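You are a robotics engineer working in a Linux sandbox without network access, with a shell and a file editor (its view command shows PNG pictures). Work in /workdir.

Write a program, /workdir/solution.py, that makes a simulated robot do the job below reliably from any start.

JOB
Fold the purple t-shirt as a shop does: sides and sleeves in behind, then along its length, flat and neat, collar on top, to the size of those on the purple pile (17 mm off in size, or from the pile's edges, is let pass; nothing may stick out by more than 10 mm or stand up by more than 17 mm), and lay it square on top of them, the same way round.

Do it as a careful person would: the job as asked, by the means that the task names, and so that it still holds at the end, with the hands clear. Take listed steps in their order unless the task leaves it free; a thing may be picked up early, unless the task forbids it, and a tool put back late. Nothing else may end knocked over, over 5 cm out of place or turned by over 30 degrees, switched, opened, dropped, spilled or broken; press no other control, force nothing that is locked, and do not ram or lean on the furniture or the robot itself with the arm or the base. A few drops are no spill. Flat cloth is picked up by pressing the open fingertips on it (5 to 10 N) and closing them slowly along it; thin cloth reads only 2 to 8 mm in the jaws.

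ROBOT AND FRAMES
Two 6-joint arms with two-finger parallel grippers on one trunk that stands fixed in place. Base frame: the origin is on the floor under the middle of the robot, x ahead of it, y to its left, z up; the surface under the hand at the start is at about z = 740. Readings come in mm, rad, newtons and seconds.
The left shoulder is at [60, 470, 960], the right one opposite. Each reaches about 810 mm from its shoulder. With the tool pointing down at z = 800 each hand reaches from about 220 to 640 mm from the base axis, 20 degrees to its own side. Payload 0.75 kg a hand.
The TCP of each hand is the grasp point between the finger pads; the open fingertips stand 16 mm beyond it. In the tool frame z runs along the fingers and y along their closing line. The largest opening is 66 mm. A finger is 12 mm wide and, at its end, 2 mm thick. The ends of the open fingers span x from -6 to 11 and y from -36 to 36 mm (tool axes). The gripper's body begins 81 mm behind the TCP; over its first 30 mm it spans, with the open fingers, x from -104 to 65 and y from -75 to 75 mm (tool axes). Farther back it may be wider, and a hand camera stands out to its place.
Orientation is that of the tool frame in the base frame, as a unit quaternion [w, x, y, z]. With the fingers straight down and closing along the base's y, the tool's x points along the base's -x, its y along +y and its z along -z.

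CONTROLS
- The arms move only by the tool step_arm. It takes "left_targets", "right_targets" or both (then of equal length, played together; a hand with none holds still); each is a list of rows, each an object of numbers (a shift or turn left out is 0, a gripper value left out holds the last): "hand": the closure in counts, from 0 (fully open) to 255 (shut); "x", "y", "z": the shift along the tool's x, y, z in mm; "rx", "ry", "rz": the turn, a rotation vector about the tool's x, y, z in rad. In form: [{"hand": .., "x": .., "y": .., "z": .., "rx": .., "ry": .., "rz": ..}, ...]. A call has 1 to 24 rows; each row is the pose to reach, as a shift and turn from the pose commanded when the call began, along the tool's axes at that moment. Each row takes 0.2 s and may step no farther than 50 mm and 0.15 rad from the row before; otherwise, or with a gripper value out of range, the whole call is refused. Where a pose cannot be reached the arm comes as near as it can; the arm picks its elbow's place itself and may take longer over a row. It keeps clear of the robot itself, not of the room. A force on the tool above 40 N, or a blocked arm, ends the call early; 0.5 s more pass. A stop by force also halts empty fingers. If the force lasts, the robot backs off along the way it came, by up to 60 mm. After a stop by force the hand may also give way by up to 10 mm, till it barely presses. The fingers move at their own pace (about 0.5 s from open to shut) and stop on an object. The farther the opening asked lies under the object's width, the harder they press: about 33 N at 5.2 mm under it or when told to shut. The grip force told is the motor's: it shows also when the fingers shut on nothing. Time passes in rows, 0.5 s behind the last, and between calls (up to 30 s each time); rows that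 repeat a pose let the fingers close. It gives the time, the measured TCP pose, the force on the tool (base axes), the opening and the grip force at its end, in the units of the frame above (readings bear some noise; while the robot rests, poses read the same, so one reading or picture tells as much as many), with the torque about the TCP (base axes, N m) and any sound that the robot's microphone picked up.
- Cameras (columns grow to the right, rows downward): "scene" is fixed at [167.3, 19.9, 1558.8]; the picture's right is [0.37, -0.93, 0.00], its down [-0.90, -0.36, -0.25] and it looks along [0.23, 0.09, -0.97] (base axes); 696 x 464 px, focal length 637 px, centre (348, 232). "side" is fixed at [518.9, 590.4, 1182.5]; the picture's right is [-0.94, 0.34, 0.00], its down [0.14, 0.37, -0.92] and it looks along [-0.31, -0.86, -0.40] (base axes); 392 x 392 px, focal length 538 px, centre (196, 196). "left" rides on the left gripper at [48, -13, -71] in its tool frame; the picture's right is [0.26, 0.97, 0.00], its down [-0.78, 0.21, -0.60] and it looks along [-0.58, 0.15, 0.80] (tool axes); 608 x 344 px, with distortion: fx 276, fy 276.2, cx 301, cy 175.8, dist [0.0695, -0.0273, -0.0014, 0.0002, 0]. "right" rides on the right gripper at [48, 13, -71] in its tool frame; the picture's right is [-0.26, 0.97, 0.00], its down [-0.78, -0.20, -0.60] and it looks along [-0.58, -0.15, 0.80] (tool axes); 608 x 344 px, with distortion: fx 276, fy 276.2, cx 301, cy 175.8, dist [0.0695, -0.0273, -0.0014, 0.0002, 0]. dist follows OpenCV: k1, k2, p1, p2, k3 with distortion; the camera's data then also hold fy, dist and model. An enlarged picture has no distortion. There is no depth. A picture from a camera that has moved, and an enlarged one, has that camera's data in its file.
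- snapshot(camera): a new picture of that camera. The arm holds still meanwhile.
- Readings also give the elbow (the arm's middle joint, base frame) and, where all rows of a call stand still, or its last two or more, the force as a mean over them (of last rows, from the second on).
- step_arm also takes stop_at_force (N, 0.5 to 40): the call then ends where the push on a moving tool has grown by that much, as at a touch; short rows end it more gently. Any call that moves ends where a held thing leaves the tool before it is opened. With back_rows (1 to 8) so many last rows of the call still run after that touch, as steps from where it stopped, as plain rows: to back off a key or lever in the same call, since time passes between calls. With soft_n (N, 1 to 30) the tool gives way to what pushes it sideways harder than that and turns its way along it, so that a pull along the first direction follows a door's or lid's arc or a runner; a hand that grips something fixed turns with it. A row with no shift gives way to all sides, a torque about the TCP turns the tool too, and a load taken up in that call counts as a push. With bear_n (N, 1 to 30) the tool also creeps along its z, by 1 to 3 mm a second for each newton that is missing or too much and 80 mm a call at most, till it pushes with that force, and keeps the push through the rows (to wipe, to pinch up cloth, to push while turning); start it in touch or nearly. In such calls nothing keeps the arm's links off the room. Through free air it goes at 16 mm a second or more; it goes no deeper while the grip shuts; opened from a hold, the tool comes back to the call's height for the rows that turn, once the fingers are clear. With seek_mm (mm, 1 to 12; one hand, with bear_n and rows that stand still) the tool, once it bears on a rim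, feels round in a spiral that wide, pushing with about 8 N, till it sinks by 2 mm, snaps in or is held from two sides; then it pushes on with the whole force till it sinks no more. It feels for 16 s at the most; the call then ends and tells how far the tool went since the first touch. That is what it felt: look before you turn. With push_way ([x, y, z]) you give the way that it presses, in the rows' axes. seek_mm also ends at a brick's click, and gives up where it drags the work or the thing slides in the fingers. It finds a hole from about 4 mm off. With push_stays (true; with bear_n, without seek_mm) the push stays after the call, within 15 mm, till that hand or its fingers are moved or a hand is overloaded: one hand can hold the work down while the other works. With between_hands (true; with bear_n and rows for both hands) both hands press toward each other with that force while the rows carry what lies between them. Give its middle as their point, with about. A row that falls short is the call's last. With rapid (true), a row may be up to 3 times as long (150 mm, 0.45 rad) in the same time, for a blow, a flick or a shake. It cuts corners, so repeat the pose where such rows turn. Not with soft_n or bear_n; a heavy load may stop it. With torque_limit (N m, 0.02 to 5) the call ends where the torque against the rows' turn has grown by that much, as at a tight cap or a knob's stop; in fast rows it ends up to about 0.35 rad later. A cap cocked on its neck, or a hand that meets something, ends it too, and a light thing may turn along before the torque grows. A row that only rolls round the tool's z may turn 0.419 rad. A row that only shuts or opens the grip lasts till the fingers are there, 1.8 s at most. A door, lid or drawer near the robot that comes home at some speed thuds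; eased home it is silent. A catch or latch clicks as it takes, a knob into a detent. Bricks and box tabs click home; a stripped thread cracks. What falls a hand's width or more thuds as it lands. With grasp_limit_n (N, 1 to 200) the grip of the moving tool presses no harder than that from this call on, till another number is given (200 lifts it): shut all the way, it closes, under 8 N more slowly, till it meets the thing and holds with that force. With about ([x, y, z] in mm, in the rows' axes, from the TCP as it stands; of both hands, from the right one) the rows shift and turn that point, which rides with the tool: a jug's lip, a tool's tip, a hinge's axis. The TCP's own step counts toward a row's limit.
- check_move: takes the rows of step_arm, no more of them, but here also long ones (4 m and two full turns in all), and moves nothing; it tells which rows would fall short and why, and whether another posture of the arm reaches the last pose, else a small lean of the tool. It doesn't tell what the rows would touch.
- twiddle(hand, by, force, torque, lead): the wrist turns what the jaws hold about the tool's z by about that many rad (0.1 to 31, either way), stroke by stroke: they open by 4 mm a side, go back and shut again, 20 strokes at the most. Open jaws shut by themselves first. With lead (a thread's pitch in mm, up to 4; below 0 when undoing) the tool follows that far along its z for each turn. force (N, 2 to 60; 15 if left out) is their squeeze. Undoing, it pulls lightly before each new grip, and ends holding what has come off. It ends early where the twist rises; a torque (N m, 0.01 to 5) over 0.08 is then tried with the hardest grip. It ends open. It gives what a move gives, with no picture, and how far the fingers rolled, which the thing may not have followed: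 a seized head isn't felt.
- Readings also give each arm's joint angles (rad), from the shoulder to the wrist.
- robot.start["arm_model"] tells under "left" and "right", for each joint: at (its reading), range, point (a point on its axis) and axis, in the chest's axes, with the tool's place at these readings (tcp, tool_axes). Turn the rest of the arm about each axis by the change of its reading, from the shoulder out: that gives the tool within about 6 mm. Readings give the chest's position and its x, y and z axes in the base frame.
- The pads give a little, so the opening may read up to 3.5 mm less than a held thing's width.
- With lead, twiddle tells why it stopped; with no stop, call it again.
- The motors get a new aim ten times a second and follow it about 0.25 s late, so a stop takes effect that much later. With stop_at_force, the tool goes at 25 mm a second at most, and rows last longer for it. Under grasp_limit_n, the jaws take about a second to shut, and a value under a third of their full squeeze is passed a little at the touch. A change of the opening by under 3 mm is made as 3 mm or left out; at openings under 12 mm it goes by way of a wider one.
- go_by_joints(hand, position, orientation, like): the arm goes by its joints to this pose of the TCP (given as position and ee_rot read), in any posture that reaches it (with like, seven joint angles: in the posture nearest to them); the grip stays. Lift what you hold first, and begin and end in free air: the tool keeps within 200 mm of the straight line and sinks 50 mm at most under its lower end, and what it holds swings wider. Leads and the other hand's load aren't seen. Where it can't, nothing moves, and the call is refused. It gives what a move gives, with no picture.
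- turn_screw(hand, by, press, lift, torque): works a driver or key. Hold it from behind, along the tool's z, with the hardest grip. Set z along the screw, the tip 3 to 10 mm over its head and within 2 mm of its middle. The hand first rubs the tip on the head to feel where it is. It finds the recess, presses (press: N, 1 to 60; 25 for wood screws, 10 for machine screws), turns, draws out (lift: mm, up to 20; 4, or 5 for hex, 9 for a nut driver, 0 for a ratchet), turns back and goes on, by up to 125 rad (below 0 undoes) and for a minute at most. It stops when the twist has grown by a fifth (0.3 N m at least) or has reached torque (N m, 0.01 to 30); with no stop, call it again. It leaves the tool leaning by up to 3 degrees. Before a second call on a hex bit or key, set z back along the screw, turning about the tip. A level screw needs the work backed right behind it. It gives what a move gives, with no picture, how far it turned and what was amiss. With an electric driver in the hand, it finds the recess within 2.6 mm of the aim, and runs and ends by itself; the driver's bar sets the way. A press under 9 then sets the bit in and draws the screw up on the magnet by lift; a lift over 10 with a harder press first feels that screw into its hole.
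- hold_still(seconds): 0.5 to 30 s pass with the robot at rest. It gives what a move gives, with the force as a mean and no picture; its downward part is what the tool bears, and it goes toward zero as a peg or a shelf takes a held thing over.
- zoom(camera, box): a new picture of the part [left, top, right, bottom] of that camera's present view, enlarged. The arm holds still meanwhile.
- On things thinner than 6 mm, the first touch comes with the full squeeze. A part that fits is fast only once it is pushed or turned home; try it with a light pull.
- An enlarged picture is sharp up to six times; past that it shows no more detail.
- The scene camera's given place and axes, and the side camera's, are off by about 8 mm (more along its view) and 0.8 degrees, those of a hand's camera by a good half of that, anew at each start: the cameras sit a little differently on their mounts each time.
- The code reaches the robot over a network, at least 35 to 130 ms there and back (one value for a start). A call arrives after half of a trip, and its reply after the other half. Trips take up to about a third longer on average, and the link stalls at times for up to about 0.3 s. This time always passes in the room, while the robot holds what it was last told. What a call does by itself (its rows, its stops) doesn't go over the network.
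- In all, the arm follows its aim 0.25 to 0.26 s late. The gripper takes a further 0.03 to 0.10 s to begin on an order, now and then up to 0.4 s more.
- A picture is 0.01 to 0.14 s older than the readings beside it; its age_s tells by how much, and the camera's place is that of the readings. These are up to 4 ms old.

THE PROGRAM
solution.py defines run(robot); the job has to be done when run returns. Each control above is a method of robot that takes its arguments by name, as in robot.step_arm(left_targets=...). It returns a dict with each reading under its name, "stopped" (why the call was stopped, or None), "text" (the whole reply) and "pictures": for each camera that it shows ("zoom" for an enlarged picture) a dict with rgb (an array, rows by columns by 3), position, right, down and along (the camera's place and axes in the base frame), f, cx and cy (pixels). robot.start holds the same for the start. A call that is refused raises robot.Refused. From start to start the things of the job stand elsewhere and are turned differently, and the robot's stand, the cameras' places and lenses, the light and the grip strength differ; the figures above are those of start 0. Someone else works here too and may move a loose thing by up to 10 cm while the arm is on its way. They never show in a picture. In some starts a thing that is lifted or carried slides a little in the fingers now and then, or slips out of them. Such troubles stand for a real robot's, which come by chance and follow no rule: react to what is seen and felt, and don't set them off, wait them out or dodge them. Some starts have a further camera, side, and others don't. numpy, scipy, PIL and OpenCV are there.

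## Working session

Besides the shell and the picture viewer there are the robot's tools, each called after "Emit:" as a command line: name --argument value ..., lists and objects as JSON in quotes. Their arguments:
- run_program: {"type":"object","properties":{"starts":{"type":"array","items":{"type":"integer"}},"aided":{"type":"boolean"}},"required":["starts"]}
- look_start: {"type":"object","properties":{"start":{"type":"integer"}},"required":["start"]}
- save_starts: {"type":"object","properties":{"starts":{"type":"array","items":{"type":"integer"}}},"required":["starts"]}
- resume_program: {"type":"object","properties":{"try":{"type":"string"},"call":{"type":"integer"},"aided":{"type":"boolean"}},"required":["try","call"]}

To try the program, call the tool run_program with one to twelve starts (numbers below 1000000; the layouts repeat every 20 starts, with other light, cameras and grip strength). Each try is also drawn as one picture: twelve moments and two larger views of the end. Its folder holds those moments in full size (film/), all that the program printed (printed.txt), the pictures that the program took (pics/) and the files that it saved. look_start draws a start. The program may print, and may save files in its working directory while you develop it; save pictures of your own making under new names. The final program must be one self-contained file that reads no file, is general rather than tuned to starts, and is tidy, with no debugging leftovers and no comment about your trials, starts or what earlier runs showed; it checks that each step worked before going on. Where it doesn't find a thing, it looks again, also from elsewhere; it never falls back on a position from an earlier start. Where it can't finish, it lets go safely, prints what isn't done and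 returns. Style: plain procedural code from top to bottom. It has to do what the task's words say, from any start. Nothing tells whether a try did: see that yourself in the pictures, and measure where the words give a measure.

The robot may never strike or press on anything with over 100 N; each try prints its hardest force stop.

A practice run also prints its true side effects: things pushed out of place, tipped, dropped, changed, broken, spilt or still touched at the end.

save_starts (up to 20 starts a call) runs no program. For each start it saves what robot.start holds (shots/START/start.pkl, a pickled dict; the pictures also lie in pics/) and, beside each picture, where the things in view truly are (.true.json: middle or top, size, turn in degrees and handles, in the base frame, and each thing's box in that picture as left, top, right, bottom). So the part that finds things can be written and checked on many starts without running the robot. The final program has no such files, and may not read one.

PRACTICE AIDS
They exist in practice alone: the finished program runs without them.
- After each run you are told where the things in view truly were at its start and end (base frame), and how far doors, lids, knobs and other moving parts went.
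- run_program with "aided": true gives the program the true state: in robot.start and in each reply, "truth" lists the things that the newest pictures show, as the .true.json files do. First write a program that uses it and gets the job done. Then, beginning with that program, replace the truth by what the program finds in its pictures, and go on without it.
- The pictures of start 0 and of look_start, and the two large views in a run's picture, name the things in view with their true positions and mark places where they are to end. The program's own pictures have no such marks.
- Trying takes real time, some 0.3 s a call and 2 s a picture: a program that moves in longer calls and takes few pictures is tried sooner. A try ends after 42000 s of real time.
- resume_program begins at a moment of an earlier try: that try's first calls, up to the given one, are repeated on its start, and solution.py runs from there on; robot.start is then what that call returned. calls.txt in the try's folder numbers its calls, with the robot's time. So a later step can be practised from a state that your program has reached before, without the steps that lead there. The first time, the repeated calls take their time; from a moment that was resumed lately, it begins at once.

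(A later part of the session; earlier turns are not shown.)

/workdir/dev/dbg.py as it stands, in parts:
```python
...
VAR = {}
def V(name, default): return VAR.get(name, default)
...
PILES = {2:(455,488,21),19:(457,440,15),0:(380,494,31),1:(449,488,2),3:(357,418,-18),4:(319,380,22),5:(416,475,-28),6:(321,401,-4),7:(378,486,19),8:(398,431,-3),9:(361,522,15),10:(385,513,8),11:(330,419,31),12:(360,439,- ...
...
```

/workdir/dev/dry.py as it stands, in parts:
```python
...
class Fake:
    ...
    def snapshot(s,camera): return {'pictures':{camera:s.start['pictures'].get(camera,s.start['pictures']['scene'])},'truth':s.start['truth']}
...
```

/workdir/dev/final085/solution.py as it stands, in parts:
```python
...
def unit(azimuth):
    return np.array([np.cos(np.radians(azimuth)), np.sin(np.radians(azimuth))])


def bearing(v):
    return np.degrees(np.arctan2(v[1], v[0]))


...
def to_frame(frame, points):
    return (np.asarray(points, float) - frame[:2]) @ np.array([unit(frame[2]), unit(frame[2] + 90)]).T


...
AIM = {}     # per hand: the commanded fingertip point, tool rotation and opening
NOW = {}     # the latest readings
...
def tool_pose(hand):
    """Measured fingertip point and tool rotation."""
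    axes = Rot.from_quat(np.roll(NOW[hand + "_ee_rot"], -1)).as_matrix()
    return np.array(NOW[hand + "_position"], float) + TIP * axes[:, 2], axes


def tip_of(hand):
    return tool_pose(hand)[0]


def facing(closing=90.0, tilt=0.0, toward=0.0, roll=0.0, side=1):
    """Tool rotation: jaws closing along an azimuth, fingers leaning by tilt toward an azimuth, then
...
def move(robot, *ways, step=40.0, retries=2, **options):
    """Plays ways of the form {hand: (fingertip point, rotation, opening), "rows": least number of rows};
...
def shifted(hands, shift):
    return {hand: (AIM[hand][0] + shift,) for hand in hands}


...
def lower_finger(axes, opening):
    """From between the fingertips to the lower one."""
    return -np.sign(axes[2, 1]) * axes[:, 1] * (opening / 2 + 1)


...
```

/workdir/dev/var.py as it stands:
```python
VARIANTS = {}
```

View /workdir/pics/m.png

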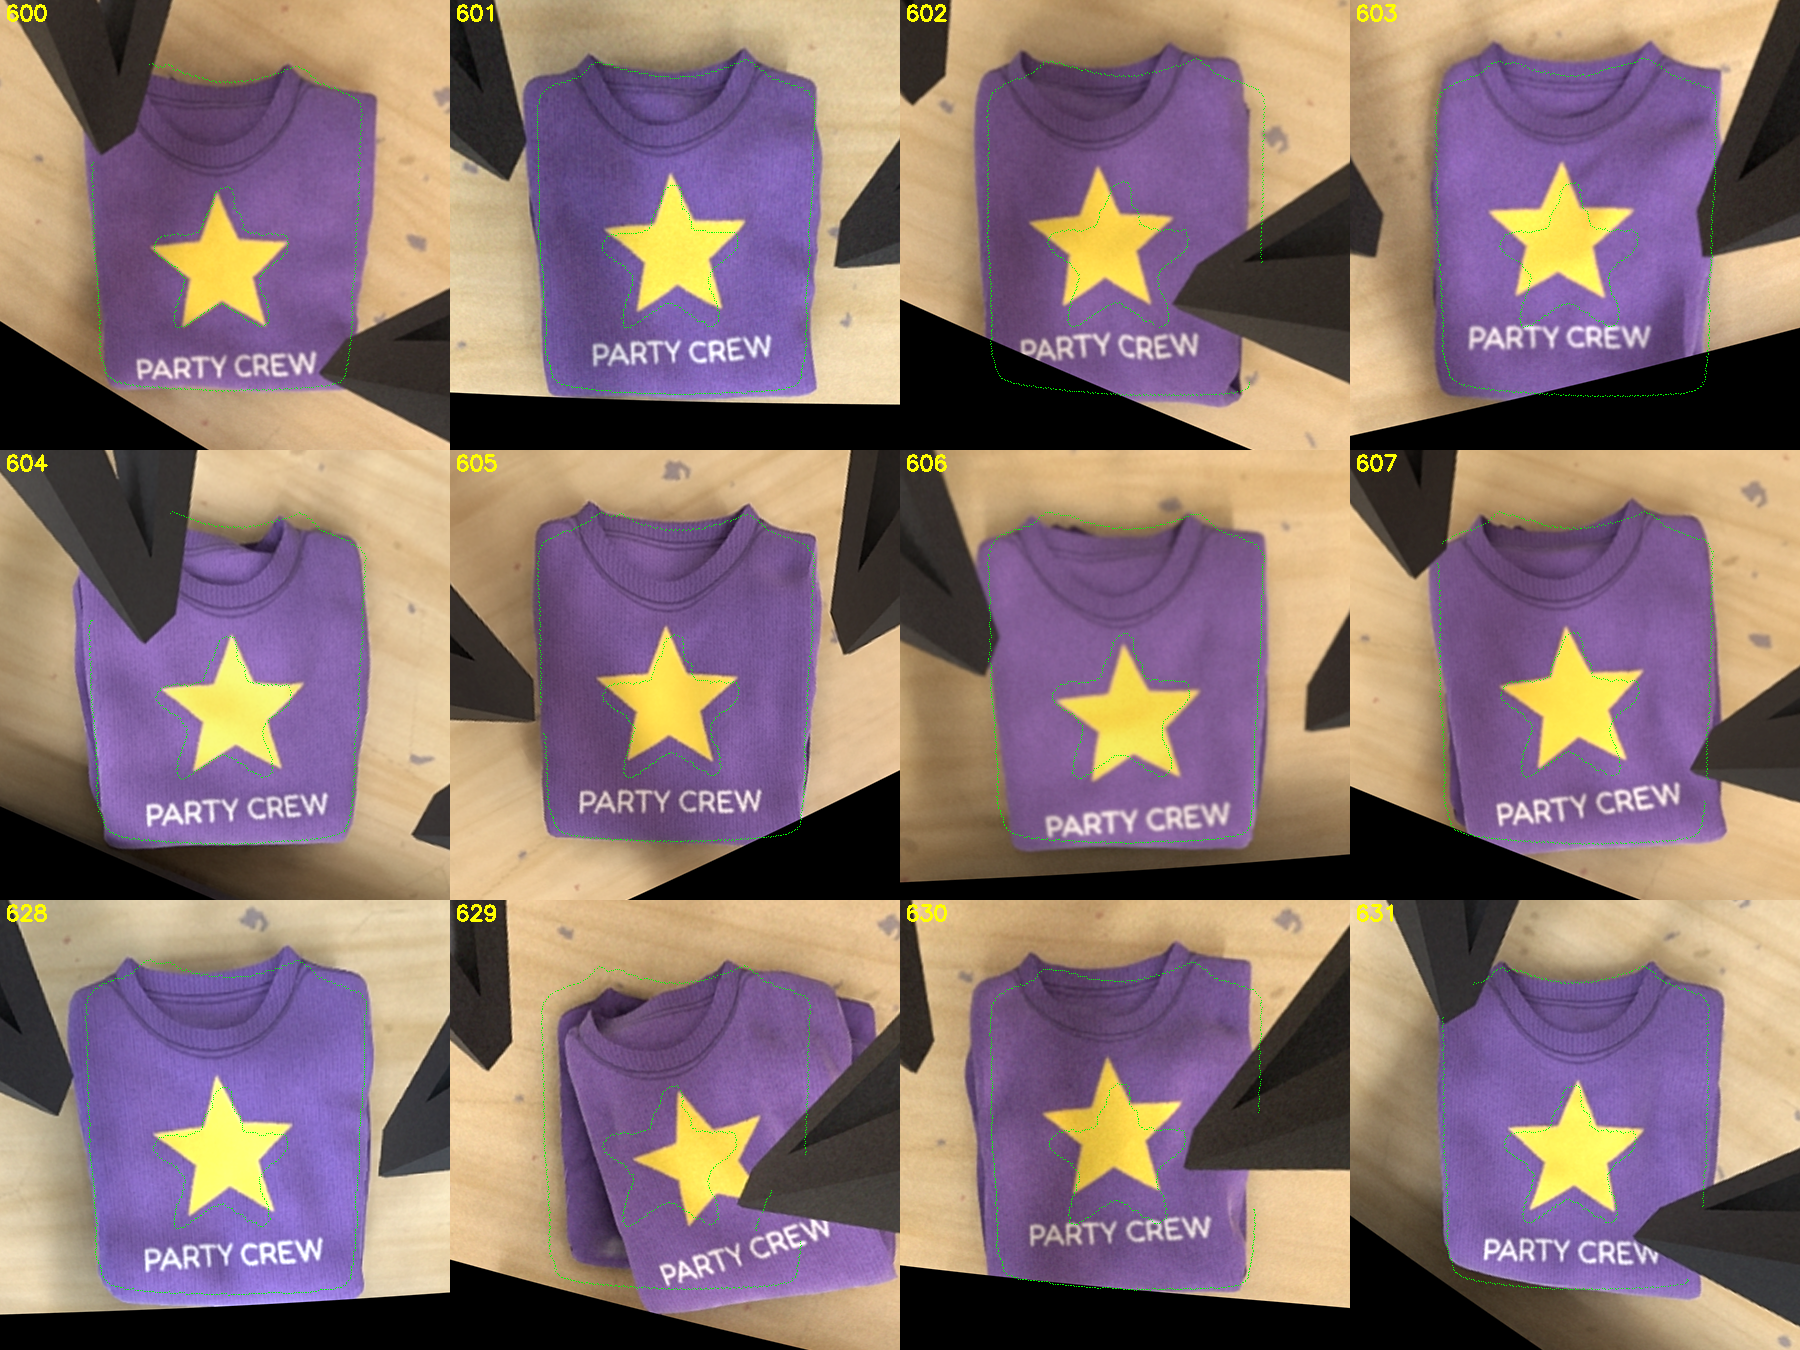

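```bash
cd /workdir/dev; cat state309.py; echo ------; cat t6.sh; echo ------; cat t9.sh; echo -----; cat mkr.sh; echo -----; cat r9.py; echo ----; cat r7.py; echo ----; cat dbg.py; cat ../runs/085_start629/pics/133_scene.json; cat ../runs/085_start629/pics/121_left.json
```

```text
def restore(robot):
    VAR['start'] = 209; VAR['side'] = False; VAR.update(VARIANTS.get('r', {}))
    SCENE.update(place=np.array([161.59811883664977, 13.39739089145117, 1537.2903185683338]), axes=np.array([[0.20755199149619333, -0.9420738686162679, 0.26347485059554115], [-0.9782130250155638, -0.1986045492616482, 0.060460819565046994], [-0.0046312542430463925, -0.27028329412480556, -0.9627696985266935]]))
    MOUNT['left'] = np.array([49.7, -9.7, -81.4])
    AIM['left'] = [np.array([394.7776444477159, 49.25467450104572, 769.4401919383107]), np.array([[-0.9880725854583967, 0.015441148444811037, 0.15321271748867496], [-0.1202376955769961, 0.5442436759189637, -0.8302660524100376], [-0.09620531392752084, -0.8387850691070503, -0.535895647878566]]), 56.0]
    MOUNT['right'] = np.array([45.3, 13.6, -71.8])
    AIM['right'] = [np.array([394.22924643900546, -11.622202730450299, 747.0]), np.array([[-0.5891669048045654, -0.8080113602437827, 0.0], [-0.8080113602437827, 0.5891669048045654, 0.0], [0.0, 0.0, -1.0]]), 40]
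    NOW.update(robot.start)
    MODEL.update({'left': {'at': [0.65869, 0.30002, 0.0, 1.45299, -0.00035, 1.40359, 0.65293], 'range': [[-3.05433, 3.05433], [-1.81514, 1.22173], [0.0, 0.0], [0.03491, 3.10669], [-3.05433, 3.05433], [-1.8326, 2.19911], [-3.05433, 3.05433]], 'point': [[60.0, 470.0, -48.0], [60.0, 470.0, 0.0], [60.0, 470.0, 0.0], [175.1, 380.9, 269.0], [330.6, 260.5, 232.8], [408.4, 200.3, 214.6], [407.2, 201.3, 109.9]], 'axis': [[0.0, 0.0, -1.0], [0.6121, 0.7908, 0.0], [0.0, 0.0, 0.0], [0.6121, 0.7908, 0.0], [-0.7777, 0.6019, 0.1812], [0.6121, 0.7908, 0.0003], [0.0117, -0.0095, 0.9999]], 'slides': [False, False, False, False, False, False, False], 'tcp': [406.1, 202.2, 14.9], 'tool_axes': [[-0.9999, 0.0049, 0.011], [0.005, 0.9999, 0.0094], [-0.0109, 0.0095, -0.9999]]}, 'right': {'at': [0.89919, 0.23771, 0.0, 1.41092, -0.00105, 1.50884, 0.89431], 'range': [[-3.05433, 3.05433], [-1.81514, 1.22173], [0.0, 0.0], [0.03491, 3.10669], [-3.05433, 3.05433], [-1.8326, 2.19911], [-3.05433, 3.05433]], 'point': [[60.0, -470.0, -48.0], [60.0, -470.0, 0.0], [60.0, -470.0, 0.0], [140.0, -369.4, 277.5], [264.0, -213.3, 262.0], [326.1, -135.3, 254.2], [325.1, -136.6, 149.5]], 'axis': [[0.0, 0.0, 1.0], [-0.7828, 0.6223, 0.0], [0.0, 0.0, 0.0], [-0.7828, 0.6223, 0.0], [0.6204, 0.7804, -0.0778], [-0.7829, 0.6222, -0.0011], [-0.0091, -0.0132, -0.9999]], 'slides': [False, False, False, False, False, False, False], 'tcp': [324.3, -137.9, 54.5], 'tool_axes': [[-1.0, -0.0041, 0.0084], [-0.0042, 0.9999, -0.0132], [-0.0083, -0.0132, -0.9999]]}})
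    OFFSETS['left'] = np.radians([-0.0, -1.8, -0.0, 0.4, -1.8, 0.6, 2.0, 0.4, 0.1, 0.0])
    return np.array([361.7, 526.8, 16.3]), np.array([384.2, 13.8, -2.2]), np.array([229.5, 190.4]), np.array([15.5, 49.7])
------
#!/bin/bash
# t6.sh 'cross expression in h (half), g (hanging)' [more]
cd /workdir/dev
echo "VARIANTS = {'r': dict(cross=lambda h, g: $1, $2)}" > /tmp/var.py
cat p[1-6]_*.py state309.py insp.py r6.py keys.py /tmp/var.py dbg.py > ../solution.py; python3 -m py_compile ../solution.py; date
------
#!/bin/bash
# t8.sh START CALL 'ways expression in h (half), g (hanging), l (low)' [more]
cd /workdir/dev
echo "VARIANTS = {'r': dict(ways=lambda h, g, l: $3, $4)}" > /tmp/var.py
[ -f /tmp/state_$1.py ] || python3 st.py ${RUN:-58} $1 $2 > /tmp/state_$1.py
cat p[1-6]_*.py /tmp/state_$1.py insp.py r9.py keys.py /tmp/var.py dbg.py > ../solution.py; python3 -m py_compile ../solution.py; date
-----
#!/bin/bash
# mkr.sh RUN START CALL runfile
cd /workdir/dev
python3 st.py $1 $2 $3 > /tmp/state.py
cat p[1-6]_*.py /tmp/state.py insp.py $4 keys.py var.py dbg.py > ../solution.py; python3 -m py_compile ../solution.py; date
-----


def run(robot):
    pile, packet, size, held = restore(robot)
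    side, hand = 1, 'left'
    f = np.array(PILES[VAR['start'] % 20], float)
    def show(tag):
        p = [x for x in robot.truth if x['name'].startswith('folded') and x['centre'][2] > 760]
        t = [t for t in robot.truth if t['name'] == 'purple t-shirt'][0]
        I = lambda a: np.round(to_frame(f, np.array(a)[..., :2])).astype(int).tolist()
        print(tag, 'pile', *[(I(q['centre']), q['centre'][2], q['yaw'] + 90 - f[2]) for q in p], 'tip', I(tip_of('left')), round(tip_of('left')[2]), 'c', I(t['centre']), t['centre'][2], 'neck', I(t['neck']), 'own', I(t['own_corners']), 'corners', I(t['corners']), 'top', t['top_z'])
    hanging, half = abs(held[1]) + size[1] / 2, size[1] / 2
    pile = np.r_[to_base(pile, [-3, 2]), pile[2] + 0.4 * side * (held[0] - SCOOP_X) + V('yaw', 0)]
    def way(across, height, tilt, rows=1, dx=0):
        tip = np.r_[to_base(pile, [held[0] + dx, side * across]), PILE_TOP + height]
        while stretch(hand, tip, page_axes(pile[2], tilt, side)) > 571 and abs(tilt) > 2:
            tilt -= np.sign(tilt)
        return {hand: aim_for(hand, tip, page_axes(pile[2], tilt, side)), "rows": rows}
    low = hanging - (PILE_TOP - TABLE) - 16
    W = V('ways', None)(half, hanging, low)
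    ways = [{hand: ([*(tip_of(hand)[:2] + [0, 40 * side]), TABLE + 78], page_axes(packet[2], -50, side))},
            *[way(*w) for w in W],
            way(half - hanging + V('last', (14, 46))[0], V('last', (14, 46))[1], 64), way(half - hanging, 24, 62)]
    t0 = NOW['time']
    if V('cut', 0):
        k = 0
        for cut in V('cut', 0):
            move(robot, *ways[k:cut], step=140, rapid=True); k = cut
            mark(robot, 'v', 'left', scene=False); show(cut)
        ways = ways[k:]
    move(robot, *ways, step=140, rapid=True); print('turn took', NOW['time'] - t0)
    end = np.r_[to_base(pile, held * [1, -1]), PILE_TOP + 24]
    make_up(robot, {hand: aim_for(hand, end, AIM[hand][1])[0]}, (1, 1, 1), tolerance=3.5)
    show('laid')
    draw_out(robot, hand)
    show('out')
    inspect(robot, pile, 'after')
    show('end')
----

def run(robot):
    pile, packet, size, held = restore(robot)
    f = true_pile(robot) if False else np.array(PILES[VAR['start'] % 20], float)
    def show(tag):
        t = [t for t in robot.truth if t['name'] == 'purple t-shirt'][0]
        I = lambda a: np.round(to_frame(f, np.array(a)[..., :2])).astype(int).tolist()
        print(tag, 'tip', I(tip_of('left')), round(tip_of('left')[2]), 'g', NOW['left_finger_gap'], 'c', I(t['centre']), 'top', t['top_z'])
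    def see(tag):
        show(tag)
        if not V('look', 0): return
        mark(robot, 'v', 'left', scene=False)
        robot.tag = 'z'; robot.zoom(camera='side', box=[190, 150, 340, 280]); robot.tag = ''
    see('start')
    V('out', None)(robot, 'left', see)
    see('end')
    inspect(robot, pile, 'after'); show('after')

def stepwise(robot, hand, see):
    move(robot, {hand: (AIM[hand][0] - lower_finger(AIM[hand][1], 16), None, 22), "rows": 3}); see('open')
    back = -unit(bearing(AIM[hand][1][:, 2]))
    for k in range(4):
        move(robot, shifted([hand], np.r_[20 * back, 1]), step=18); see(k)
    move(robot, shifted([hand], np.r_[15 * back, 56]), step=18)

def wide(robot, hand, see, opening=46):
    move(robot, {hand: (AIM[hand][0] - lower_finger(AIM[hand][1], opening - 6), None, opening), "rows": 4}); see('open')
    back = -unit(bearing(AIM[hand][1][:, 2]))
    move(robot, shifted([hand], np.r_[80 * back, 4]), shifted([hand], np.r_[95 * back, 60]), step=18)
----

import pickle, sys, traceback
DRY = False
LOG = []
OUT = open("out.txt", "w")
VAR = {}
def V(name, default): return VAR.get(name, default)
def fmt(a):
    if isinstance(a, str): return a
    try: return str(np.round(np.array(a, float), 1).tolist())
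    except Exception: return str(a)
def log(*a): print(*map(fmt, a), file=OUT, flush=True)
def trace(part):
    who = [f.name for f in traceback.extract_stack()[:-2] if f.name not in ('<module>', 'run', '_run')][-2:]
    o = f"  t={NOW['time']:.1f} {'>'.join(who)}"
    for h in part[0]:
        o += f" | {h[0]} {fmt(tip_of(h))} e={fmt(tip_of(h)-part[-1][h][0])} F={np.round(NOW[h+'_ft_force']).astype(int).tolist()} g={NOW[h+'_finger_gap']}"
    if NOW['stopped'] and 'as was asked' in NOW['stopped']: o += ' TOUCH'
    elif NOW['stopped']: o += ' STOP ' + NOW['stopped'][:90]; print('STOP', NOW['time'], who, NOW['stopped'][:70])
    if 'out of reach' in NOW['text']: o += ' SHORT ' + str([v for k, v in NOW.items() if 'out of reach' in k])[:200]; print('SHORT', NOW['time'], who)
    print(o, file=OUT, flush=True)
class Wrap:
    def __init__(s, r): s.r = r; s.start = r.start; s.Refused = r.Refused; s.tag = ''; s.truth = r.start.get('truth', [])
    def __getattr__(s, n):
        def f(**k):
            r = getattr(s.r, n)(**k); s.truth = r.get('truth', s.truth)
            tag = s.tag or [x.name for x in traceback.extract_stack()[:-1] if x.name not in ('picture', '_picture', 'scene_edges', '<dictcomp>')][-1]
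            LOG.append((tag, dict(r), {h: list(AIM[h]) for h in AIM})); return r
        return f
_picture = picture
def picture(robot, camera):
    p = _picture(robot, camera)
    if LOG: LOG[-1][1]['pictures'] = {camera: p}
    return p
def mark(robot, tag, *hands, scene=True):
    robot.tag = tag
    cams = list(hands) + (['side'] if scene and V('side', 0) else []) + (['scene'] if scene else [])
    for c in cams:
        p = picture(robot, c); LOG[-1][1]['pictures'] = {c: p}
    robot.tag = ''
    t = [t for t in robot.truth if t['name'] == 'purple t-shirt']
    if t and scene: log('#' + tag, 'own', [c[:2] for c in t[0]['own_corners']], 'neck', t[0]['neck'], 'top', t[0]['top_z'], 'c', t[0]['centre'], 'corners', [c[:2] for c in t[0]['corners']])
PILES = {2:(455,488,21),19:(457,440,15),0:(380,494,31),1:(449,488,2),3:(357,418,-18),4:(319,380,22),5:(416,475,-28),6:(321,401,-4),7:(378,486,19),8:(398,431,-3),9:(361,522,15),10:(385,513,8),11:(330,419,31),12:(360,439,-17),13:(389,455,-8),14:(461,506,18),15:(385,490,10),16:(376,406,18),17:(306,505,-5),18:(463,511,11)}
def top_z(robot): return [t['top_z'] for t in robot.truth if t['name'] == 'purple t-shirt']
def state(robot, tag):
    if not robot.truth: return
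    if not any(t['name'].startswith('folded') for t in robot.truth): log('#' + tag, 'top', top_z(robot)); return
    p = [t for t in robot.truth if t['name'].startswith('folded') and t['centre'][2] > 760]
    log('#' + tag, 'top', top_z(robot), 'pile', *[[*t['centre'], t['yaw']] for t in p])
def true_pile(robot): return np.array(PILES[VAR['start']], float)
_run = run
def run(robot):
    VAR['start'] = which(robot)
    VAR.update(VARIANTS.get(VAR['start'], {}))
    try: _run(Wrap(robot))
    except Failed as e: print('FAILED', e); log('FAILED', traceback.format_exc())
    finally:
        if not DRY: pickle.dump(LOG, open('log.pkl', 'wb'))
{"position": [165.4, 187.0, 1538.4], "right": [-0.6295, -0.777, 0.0], "down": [-0.7131, 0.5778, -0.3971], "along": [0.3086, -0.25, -0.9178], "f": 637.4, "cx": 348.0, "cy": 232.0, "age_s": 0.115}{"position": [332.0, 537.3, 1099.1], "right": [-0.006, 0.9999, -0.0145], "down": [0.9787, 0.0089, 0.2052], "along": [0.2053, -0.013, -0.9786], "f": 276.0, "cx": 301.0, "cy": 175.8, "fy": 276.2, "dist": [0.0695, -0.0273, -0.0014, 0.0002, 0], "model": "radial", "age_s": 0.12}
```

```bash
cd /workdir; python3 - <<E
import cv2,numpy as np
d='runs/085_start629/'
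ims=[cv2.imread(d+f) for f in ('pics/133_scene.png','film/10_174s.png','pics/169_scene.png','pics/167_left.png')]
print([i.shape for i in ims])
ims=[cv2.resize(i,(800,533)) for i in ims]
cv2.imwrite('pics/m.png',np.vstack([np.hstack(ims[:2]),np.hstack(ims[2:])]))
E
```

```text
[(464, 696, 3), (400, 640, 3), (464, 696, 3), (344, 608, 3)]
```

View /workdir/pics/m.png

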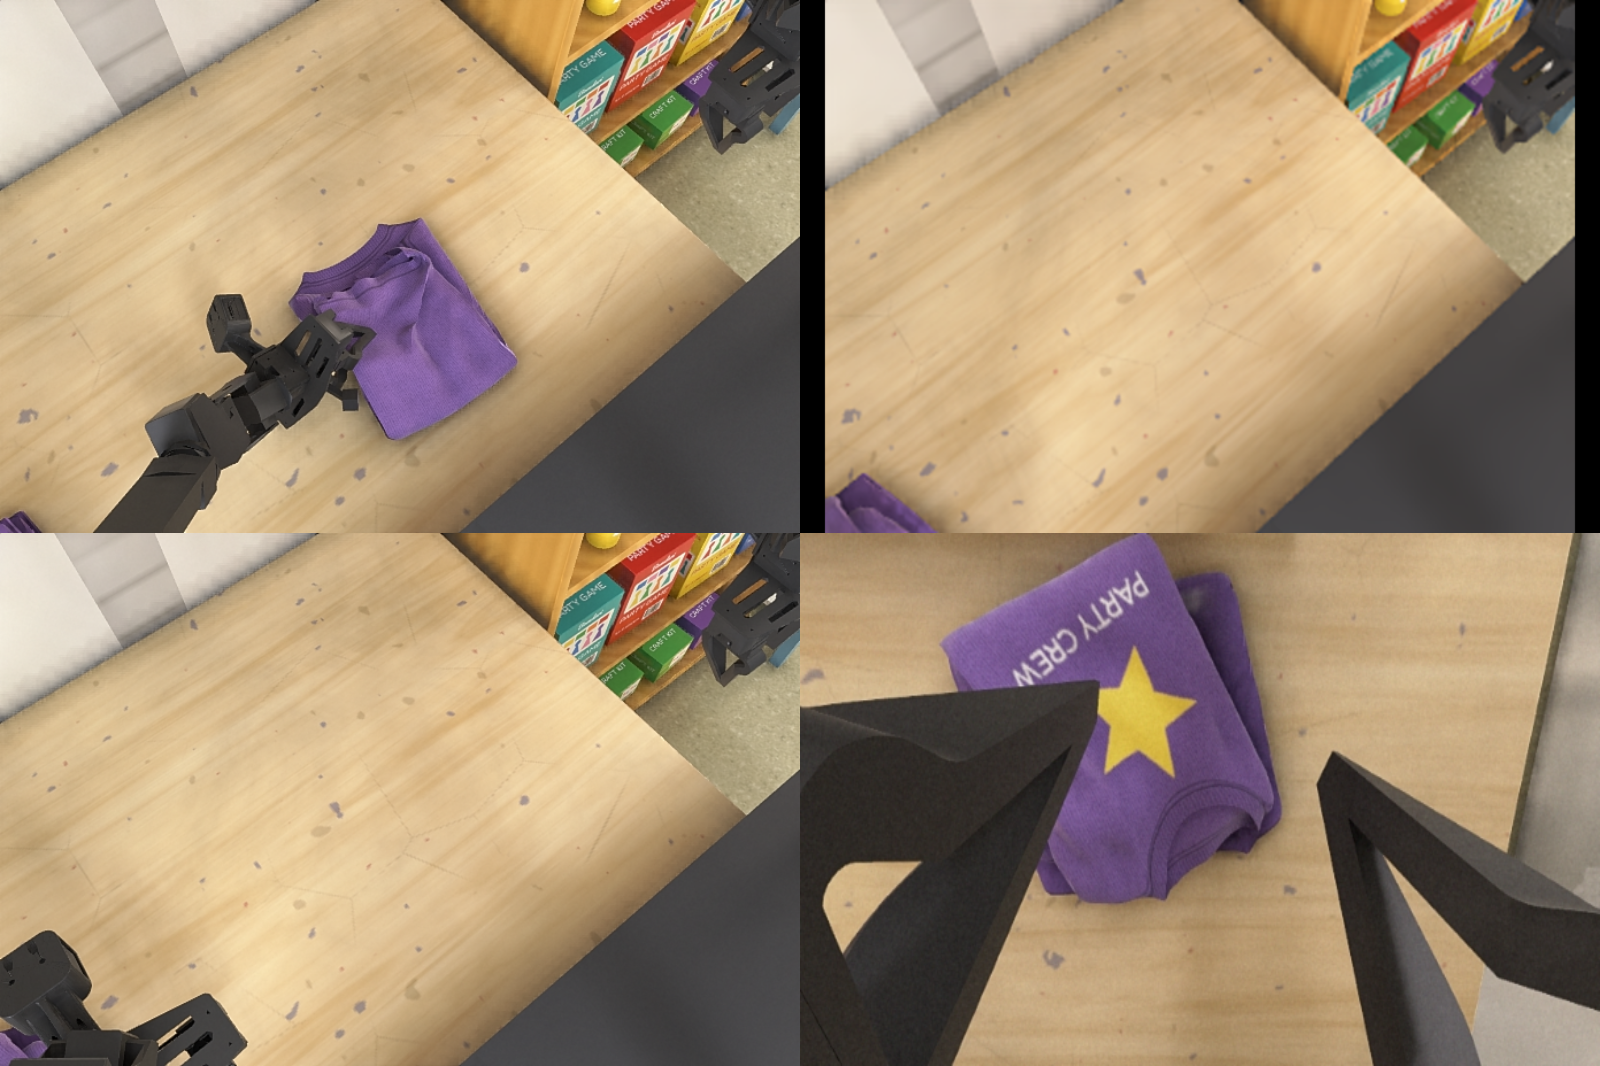

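```bash
cd /workdir; python3 - <<E
import glob
for d in sorted(glob.glob('runs/085_*')):
    L=[l.split() for l in open(d+'/calls.txt') if l[0].isdigit()]
    k=[i for i,l in enumerate(L) if l[3]=='snapshot'][-3]
    print(d[-3:],L[k][0],[round(float(L[i][1])-float(L[i-1][1]),1) for i in range(k+1,k+9)])
E
for d in runs/069_*; do echo $d; grep "turn_onto_pile>move\|draw_out\|make_up" $d/out.txt | tail -4 | cut -c1-150; done; cat dev/insp.py dev/keys.py | head -40
```

```text
600 119 [4.0, 1.4, 2.5, 2.8, 2.0, 1.2, 1.4, 2.2]
601 108 [4.1, 1.4, 2.3, 2.8, 2.0, 1.2, 1.4, 2.1]
602 116 [4.0, 1.4, 2.3, 2.8, 1.7, 1.1, 1.4, 1.9]
603 107 [4.2, 0.8, 1.4, 2.5, 2.9, 2.2, 1.3, 1.5]
604 119 [4.2, 1.4, 2.4, 2.8, 2.4, 1.1, 1.4, 2.5]
605 107 [4.2, 1.4, 2.3, 2.8, 2.0, 1.1, 1.5, 2.1]
606 112 [4.0, 0.8, 1.3, 2.4, 2.8, 2.3, 1.1, 1.4]
607 105 [4.2, 1.4, 2.3, 2.8, 2.3, 1.2, 1.4, 2.4]
628 107 [4.0, 0.8, 1.3, 2.4, 2.8, 1.9, 1.2, 1.4]
629 115 [4.0, 1.4, 2.4, 2.7, 1.6, 1.2, 1.4, 1.7]
630 105 [4.1, 0.8, 1.4, 2.4, 2.9, 2.0, 1.2, 1.4]
631 111 [4.3, 0.7, 1.4, 2.4, 2.8, 2.4, 1.1, 1.5]
runs/069_start424
  t=122.2 fold_length>make_up | l [412.0, 60.5, 763.6] e=[-1.8, -2.8, 4.0] F=[-6, 4, 5] g=3.6 | r [419.9, -19.5, 763.1] e=[-1.2, 2.2, 1.9] F=[-13, -10
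  t=164.7 take_packet>make_up | l [359.2, 30.2, 762.8] e=[14.9, 5.5, -0.9] F=[8, -2, -5] g=55.8
  t=175.1 turn_onto_pile>draw_out | l [350.6, 338.8, 821.4] e=[-0.8, -3.1, -7.5] F=[7, -9, -8] g=46.4
  t=177.5 turn_onto_pile>draw_out | l [357.9, 248.0, 878.2] e=[-0.8, 0.9, -10.7] F=[1, -2, -8] g=46.4
runs/069_start502
  t=75.0 fold_side>make_up | l [584.9, 268.0, 752.1] e=[-0.5, -5.2, 2.1] F=[-1, 0, 3] g=1.4 | r [265.5, 153.9, 749.1] e=[5.4, -2.9, -0.9] F=[-7, -22, 
  t=103.0 fold_length>make_up | l [427.0, 44.3, 766.1] e=[-2.1, -4.5, 8.0] F=[-11, 6, 7] g=3.4 | r [418.5, -53.8, 762.7] e=[-3.4, 2.8, 1.6] F=[-12, -6
  t=156.0 turn_onto_pile>draw_out | l [471.0, 464.3, 803.0] e=[-2.7, -2.7, -10.4] F=[14, -7, -9] g=46.2
  t=158.4 turn_onto_pile>draw_out | l [502.2, 379.0, 858.4] e=[-3.0, 1.7, -15.0] F=[2, 0, -6] g=46.2
runs/069_start505
  t=74.0 fold_side>make_up | l [582.6, 264.0, 748.7] e=[-1.1, -2.6, -1.3] F=[10, -7, 0] g=1.9 | r [259.1, 156.8, 750.3] e=[1.2, -0.6, 0.3] F=[-9, -23,
  t=152.9 turn_onto_pile>make_up | l [409.2, 424.8, 797.2] e=[1.2, 2.6, 3.1] F=[-5, 7, 5] g=6.5
  t=154.3 turn_onto_pile>draw_out | l [412.7, 430.5, 810.6] e=[0.6, -0.7, -2.1] F=[5, -5, -10] g=46.5
  t=156.7 turn_onto_pile>draw_out | l [356.0, 359.4, 868.9] e=[0.6, 4.3, -3.7] F=[1, 2, -8] g=46.5
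runs/069_start510
  t=97.2 fold_length>make_up | l [428.6, 44.1, 764.5] e=[-2.3, -2.8, 4.0] F=[-15, 9, 7] g=3.6 | r [422.3, -37.8, 764.2] e=[-1.9, 2.4, 3.8] F=[-6, -5, 
  t=138.5 take_packet>make_up | l [414.6, 33.3, 775.1] e=[12.7, 6.6, -2.5] F=[11, -3, -6] g=55.4
  t=148.8 turn_onto_pile>draw_out | l [389.3, 482.8, 806.7] e=[1.9, -3.6, -6.1] F=[9, -5, -10] g=45.6
  t=151.2 turn_onto_pile>draw_out | l [389.9, 392.9, 865.7] e=[-0.5, 1.5, -7.1] F=[0, 0, -8] g=45.6
runs/069_start511
  t=73.3 fold_side>make_up | l [578.2, 263.5, 740.0] e=[-3.5, -5.3, -10.0] F=[20, -13, -4] g=1.7 | r [258.5, 162.4, 743.6] e=[5.9, -2.3, -6.4] F=[7, 1
  t=102.4 fold_length>make_up | l [430.8, 48.7, 763.6] e=[-2.0, -4.7, 4.8] F=[-8, 5, 6] g=3.7 | r [432.0, -30.4, 763.9] e=[-0.7, 1.3, 2.0] F=[-15, -11
  t=154.4 turn_onto_pile>draw_out | l [351.5, 389.2, 808.0] e=[-0.3, -4.7, -8.6] F=[9, -7, -9] g=46.4
  t=156.9 turn_onto_pile>draw_out | l [394.3, 311.2, 864.8] e=[-0.5, 2.1, -11.8] F=[1, 0, -7] g=46.4
runs/069_start513
  t=138.2 take_packet>make_up | l [375.7, 48.2, 770.6] e=[18.0, 10.1, 0.1] F=[8, 2, -4] g=55.9
  t=147.9 turn_onto_pile>make_up | l [402.7, 399.2, 802.5] e=[4.8, -1.0, 0.5] F=[4, -4, 0] g=7.2
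  t=149.3 turn_onto_pile>draw_out | l [402.3, 406.5, 815.3] e=[0.9, -2.6, -5.5] F=[7, -8, -9] g=46.3
  t=151.6 turn_onto_pile>draw_out | l [368.8, 322.7, 874.3] e=[1.1, 2.5, -6.5] F=[0, 2, -8] g=46.1
runs/069_start514
  t=142.4 take_packet>make_up | l [394.4, 33.1, 763.8] e=[19.4, 11.2, 1.1] F=[9, 0, -5] g=56.0
  t=152.1 turn_onto_pile>make_up | l [498.9, 460.8, 802.0] e=[0.2, -4.2, -3.1] F=[1, -1, 1] g=8.2
  t=153.5 turn_onto_pile>draw_out | l [495.5, 470.6, 812.0] e=[-1.1, -3.3, -12.1] F=[14, -6, -9] g=46.1
  t=155.9 turn_onto_pile>draw_out | l [506.4, 381.1, 870.3] e=[-2.5, 1.4, -13.8] F=[2, -1, -7] g=46.1
runs/069_start515
  t=84.5 fold_side>make_up | l [584.1, 262.8, 746.5] e=[-1.9, -5.9, -3.5] F=[11, -7, -1] g=1.6 | r [260.4, 155.8, 749.5] e=[3.6, 0.7, -0.5] F=[3, 10, 
  t=112.9 fold_length>make_up | l [429.6, 57.9, 763.0] e=[-2.3, -2.3, 2.5] F=[-14, 8, 4] g=3.5 | r [421.8, -38.8, 762.9] e=[-3.2, 3.6, 3.2] F=[-12, -8
  t=167.0 turn_onto_pile>draw_out | l [395.1, 456.9, 796.7] e=[-0.8, -3.7, -8.2] F=[9, -6, -9] g=45.6
  t=169.4 turn_onto_pile>draw_out | l [398.7, 367.9, 855.0] e=[-2.6, 2.2, -9.9] F=[0, 2, -8] g=45.6
runs/069_start517
  t=100.5 fold_length>make_up | l [425.6, 50.7, 762.1] e=[-0.9, -0.8, 3.1] F=[-12, 7, 4] g=3.2 | r [424.8, -35.1, 764.4] e=[-1.4, 0.2, 1.5] F=[-15, -1
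  t=151.7 turn_onto_pile>make_up | l [314.9, 456.0, 795.6] e=[-1.9, -2.7, -1.1] F=[-4, 3, 6] g=7.9
  t=153.1 turn_onto_pile>draw_out | l [317.3, 464.8, 810.1] e=[-0.5, -3.1, -5.5] F=[4, -5, -9] g=45.7
  t=155.5 turn_onto_pile>draw_out | l [293.3, 376.6, 870.4] e=[-0.2, 0.6, -5.1] F=[1, 1, -8] g=45.7
runs/069_start518
  t=73.0 fold_side>make_up | l [583.6, 261.3, 750.5] e=[-1.2, -5.4, 0.5] F=[-5, 2, 3] g=1.8 | r [259.5, 157.8, 750.0] e=[3.9, -0.6, 0.0] F=[3, 9, 0] g
  t=142.6 take_packet>make_up | l [371.3, 54.1, 760.6] e=[6.6, 0.6, -2.8] F=[6, -3, -6] g=56.0
  t=153.1 turn_onto_pile>draw_out | l [488.5, 462.9, 813.6] e=[-0.4, -4.6, -9.0] F=[13, -7, -9] g=45.8
  t=155.5 turn_onto_pile>draw_out | l [483.0, 374.9, 869.9] e=[-0.8, 2.3, -12.6] F=[0, 0, -7] g=45.8
runs/069_start521
  t=74.8 fold_side>make_up | l [584.2, 263.4, 750.4] e=[-2.3, -6.3, 0.4] F=[-4, 2, 2] g=1.6 | r [260.4, 156.4, 749.4] e=[4.8, -0.3, -0.6] F=[5, 9, 0] 
  t=102.8 fold_length>make_up | l [422.3, 66.4, 763.3] e=[-2.6, -3.1, 2.9] F=[-11, 6, 4] g=3.5 | r [415.7, -28.6, 761.3] e=[-3.3, 1.7, 2.0] F=[-12, -8
  t=155.2 turn_onto_pile>draw_out | l [462.7, 452.9, 804.5] e=[-1.7, -2.7, -9.8] F=[10, -6, -9] g=46.2
  t=157.6 turn_onto_pile>draw_out | l [453.4, 363.5, 863.8] e=[-1.9, 2.4, -10.5] F=[1, 0, -7] g=46.2
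runs/069_start523
  t=104.8 fold_length>make_up | l [432.5, 45.4, 765.1] e=[-5.0, -4.6, 6.3] F=[-12, 7, 7] g=4.0 | r [434.1, -29.7, 764.6] e=[-0.7, 2.6, 3.8] F=[-6, -4,
  t=155.7 turn_onto_pile>make_up | l [356.5, 390.2, 796.8] e=[-0.6, -2.5, -4.4] F=[6, -7, -8] g=8.4
  t=157.1 turn_onto_pile>draw_out | l [357.8, 400.2, 813.7] e=[-1.0, -3.4, -5.4] F=[6, -6, -9] g=46.2
  t=159.5 turn_onto_pile>draw_out | l [324.3, 317.0, 873.0] e=[-0.3, 2.1, -6.1] F=[1, 0, -8] g=46.2


def inspect(robot, pile, tag):
    """Debug: view from above."""
    move(robot, {"left": ([*AIM["left"][0][:2], max(AIM["left"][0][2], 900)],)})
    keep = list(AIM["left"])
    look_at(robot, pile + [0, -12, 0], 1, 180, 22, 350); mark(robot, tag, "left", scene=False); state(robot, tag)
    if tag == "before": move(robot, {"left": keep})
KEYS={(316.1, 156.6, 1028.2): 0, (475.1, 289.2, 966.3): 1, (268.6, 107.2, 1067.9): 2, (318.3, 153.7, 1055.6): 3, (319.5, 150.6, 1058.3): 4, (383.4, 164.9, 987.9): 5, (360.5, 209.5, 1055.3): 6, (321.5, 147.3, 1058.6): 7, (426.0, 252.8, 989.7): 8, (406.1, 202.1, 974.8): 9, (385.8, 157.0, 966.9): 10, (379.5, 172.8, 997.5): 11, (363.7, 204.2, 1036.5): 12, (383.8, 162.7, 968.2): 13, (358.1, 215.0, 1008.0): 14, (378.6, 174.0, 985.0): 15, (400.5, 237.7, 1040.2): 16, (301.9, 183.0, 1073.9): 17, (364.9, 202.7, 1033.1): 18, (266.2, 112.8, 1074.3): 19, (317.0, 154.7, 1039.8): 900, (376.5, 179.2, 981.7): 901, (363.0, 205.9, 991.6): 902, (327.1, 133.0, 1036.9): 903, (321.0, 146.6, 1014.9): 904, (261.9, 123.6, 1071.6): 905, (375.4, 180.5, 989.0): 906, (356.5, 217.9, 1031.7): 907, (326.6, 133.0, 1027.4): 908, (318.9, 152.5, 1057.9): 909, (388.8, 149.9, 978.5): 910, (427.2, 228.9, 976.2): 911, (316.3, 156.7, 1040.1): 912, (317.2, 156.2, 1053.0): 913, (411.7, 224.8, 994.8): 914, (313.8, 162.0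, 1052.6): 915, (365.0, 203.8, 1027.2): 916, (369.1, 194.3, 1030.3): 917, (360.1, 210.6, 987.0): 918, (360.8, 210.0, 1057.1): 919, (374.2, 183.2, 980.0): 920, (308.3, 173.1, 1065.6): 921, (326.3, 135.3, 1022.9): 922, (325.2, 137.5, 990.0): 923, (271.1, 100.0, 1063.4): 924, (367.0, 198.6, 971.3): 925, (330.8, 122.2, 1052.6): 926, (331.4, 122.3, 1042.0): 927, (370.4, 191.3, 1004.2): 928, (319.6, 150.7, 1028.0): 929, (378.0, 175.5, 973.6): 930, (360.9, 210.1, 1031.9): 931, (376.6, 178.1, 988.9): 932, (329.8, 126.1, 1002.7): 933, (313.6, 163.3, 1051.6): 934, (262.5, 120.7, 1073.3): 935, (311.0, 168.9, 1058.8): 936, (321.7, 144.6, 1033.6): 937, (310.5, 168.5, 1075.3): 938, (359.5, 212.7, 1030.3): 939}
def which(robot):
    p=np.array(robot.start['left_position'])
    k,s=min(KEYS.items(),key=lambda kv:np.linalg.norm(np.array(kv[0])-p))
    return s if np.linalg.norm(np.array(k)-p)<1 else -1
```

```bash
cd /workdir/dev; cat > r10.py <<'E'


def run(robot):
    VAR['start'] = 9; VAR.update(VARIANTS.get('r', {}))
    NOW.update(robot.start)
    for hand, opening in (('left', 0), ('right', 66)):
        AIM[hand] = [*tool_pose(hand), opening]
    f = np.array(PILES[9], float)
    def show(tag):
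        p = [x for x in robot.truth if x['name'].startswith('folded') and x['centre'][2] > 760]
        I = lambda a: np.round(to_frame(f, np.array(a)[..., :2])).astype(int).tolist()
        t = [(I(t['centre']), t['centre'][2], 'neck', I(t['neck']), 'own', I(t['own_corners']), 'corners', I(t['corners']), 'top', t['top_z']) for t in robot.truth if t['name'] == 'purple t-shirt']
        print(tag, 'pile', *[(I(q['centre']), q['centre'][2], q['yaw'] + 90 - f[2]) for q in p], 'tip', I(tip_of('left')), round(tip_of('left')[2], 1), 'g', NOW['left_finger_gap'], 'F', NOW['left_ft_force'], t)
    def see(tag):
        robot.snapshot(camera='left')
        try: robot.snapshot(camera='side')
        except robot.Refused: pass
        show(tag)
    show('start'); print(np.round(tool_pose('left')[1], 3).tolist(), NOW['left_joint angles'])
    see('laid')
    V('out', None)(robot, 'left', see)
    see('out')
    move(robot, shifted(['left'], [0, 0, 80]))
    move(robot, {'left': ([290, 525, 1010], facing(75, 25, 180), 66)})
    see('end')


def plain(robot, hand, see, lift=0):
    move(robot, {hand: (AIM[hand][0] - lower_finger(AIM[hand][1], 40) + [0, 0, lift], None, 46), "rows": 4}); see('open')
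    back = -unit(bearing(AIM[hand][1][:, 2]))
    move(robot, shifted([hand], np.r_[80 * back, 4]), shifted([hand], np.r_[95 * back, 60]), step=18)
E
cat > t10.sh <<'E'
#!/bin/bash
cd /workdir/dev
echo "VARIANTS = {'r': dict(out=$1)}" > /tmp/var.py
cat p[1-6]_*.py insp.py r10.py keys.py /tmp/var.py dbg.py > ../solution.py; python3 -m py_compile ../solution.py; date
E
chmod +x t10.sh; ./t10.sh plain
```

```text
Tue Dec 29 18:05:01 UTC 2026
```

Emit:
resume_program --try "085_start629" --call 116 --aided true

```text
start 629: the program ran to its end; ended at 167 s after 12 calls; force stops 0; side effects: wk pile tipped; wk pile was pushed out of place; wk pile is still touched; picture: runs/086_start629/film.png
truly, at the start (base frame, mm): purple t-shirt middle [431.0, 20.0, 742.0], its own corners (two of the hem, then the upper outer ends) [[200.0, -147.0, 742.0], [200.0, 186.0, 742.0], [546.0, 272.0, 743.0], [546.0, -232.0, 743.0]], the middle of its top edge [634.0, 20.0, 742.0], 100% lying open; folded purple t-shirt middle [361.0, 522.0, 771.0], turned -75.0 degrees; folded purple t-shirt middle [374.0, 524.0, 750.0], turned -77.0 degrees
truly, at the end (base frame, mm): purple t-shirt middle [307.0, 641.0, 764.0], its own corners (two of the hem, then the upper outer ends) [[361.0, 578.0, 781.0], [380.0, 610.0, 778.0], [314.0, 590.0, 786.0], [381.0, 654.0, 755.0]], the middle of its top edge [385.0, 579.0, 766.0], 22% lying open; folded purple t-shirt middle [250.0, 504.0, 973.0], turned -47.0 degrees; folded purple t-shirt middle [373.0, 525.0, 750.0], turned -78.0 degrees; confetti tube middle [570.0, -474.0, 845.0], turned -95.0 degrees; confetti tube middle [575.0, -557.0, 845.0], turned -88.0 degrees
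start pile ([0, 0], 771.0, np.float64(0.0)) tip [2, -36] 789.5 g 7.5 F [-6.7, 3.5, 6.0] [([-8, 4], 796.0, 'neck', [89, 10], 'own', [[86, 36], [63, -13], [41, 50], [41, -45]], 'corners', [[95, 98], [-109, 84], [-102, -76], [94, -63]], 'top', 835.0)]
[[-0.993, -0.062, -0.102], [-0.12, 0.468, 0.876], [-0.006, 0.882, -0.472]] [0.473, 0.679, 0.0, 1.974, -0.841, 1.384, 1.169]
laid pile ([0, 0], 771.0, np.float64(0.0)) tip [2, -36] 789.5 g 7.5 F [-6.7, 3.5, 6.0] [([-8, 4], 796.0, 'neck', [90, 10], 'own', [[86, 36], [63, -13], [41, 50], [41, -45]], 'corners', [[95, 98], [-109, 84], [-102, -76], [94, -63]], 'top', 834.0)]
open pile ([-1, 2], 773.0, np.float64(0.0)) tip [2, -30] 801.1 g 46.4 F [9.0, -5.0, -8.2] [([-11, 6], 798.0, 'neck', [87, 13], 'own', [[86, 38], [61, -11], [40, 52], [38, -43]], 'corners', [[94, 101], [-111, 88], [-107, -77], [99, -56]], 'top', 828.0)]
out pile ([-16, -87], 827.0, np.float64(1.0)) tip [-12, -119] 857.3 g 46.6 F [1.5, 0.0, -8.4] [([-26, -82], 851.0, 'neck', [73, -72], 'own', [[70, -48], [45, -97], [24, -35], [22, -129]], 'corners', [[76, 15], [-128, -3], [-121, -167], [77, -150]], 'top', 882.0)]
end pile ([-112, 11], 973.0, np.float64(28.0)) tip [-70, 19] 1003.5 g 65.6 F [-3.0, 0.3, -5.4] [([-21, 129], 765.0, 'neck', [38, 48], 'own', [[14, 54], [42, 80], [-28, 78], [53, 122]], 'corners', [[-36, 233], [-148, 143], [-18, 30], [106, 103]], 'top', 798.0)]
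```

```bash
cd /workdir; ls runs/086_start629/pics; python3 - <<E
import cv2,numpy as np,glob
fs=sorted(glob.glob('runs/086_start629/pics/*_left.png'))[-4:]
gs=sorted(glob.glob('runs/086_start629/pics/*_side.png'))[-4:]
print(fs,gs)
a=[cv2.resize(cv2.imread(f),(760,430)) for f in fs]
b=[cv2.resize(cv2.imread(f),(430,430)) for f in gs]
rows=[np.hstack([a[i],b[i]]) if b else a[i] for i in range(4)]
cv2.imwrite('pics/m.png',np.vstack([np.hstack(rows[:2]),np.hstack(rows[2:])]))
E
```

```text
142_left.json
142_left.png
143_side.json
143_side.png
145_left.json
145_left.png
146_side.json
146_side.png
148_left.json
148_left.png
149_side.json
149_side.png
152_left.json
152_left.png
153_side.json
153_side.png
['runs/086_start629/pics/142_left.png', 'runs/086_start629/pics/145_left.png', 'runs/086_start629/pics/148_left.png', 'runs/086_start629/pics/152_left.png'] ['runs/086_start629/pics/143_side.png', 'runs/086_start629/pics/146_side.png', 'runs/086_start629/pics/149_side.png', 'runs/086_start629/pics/153_side.png']
```

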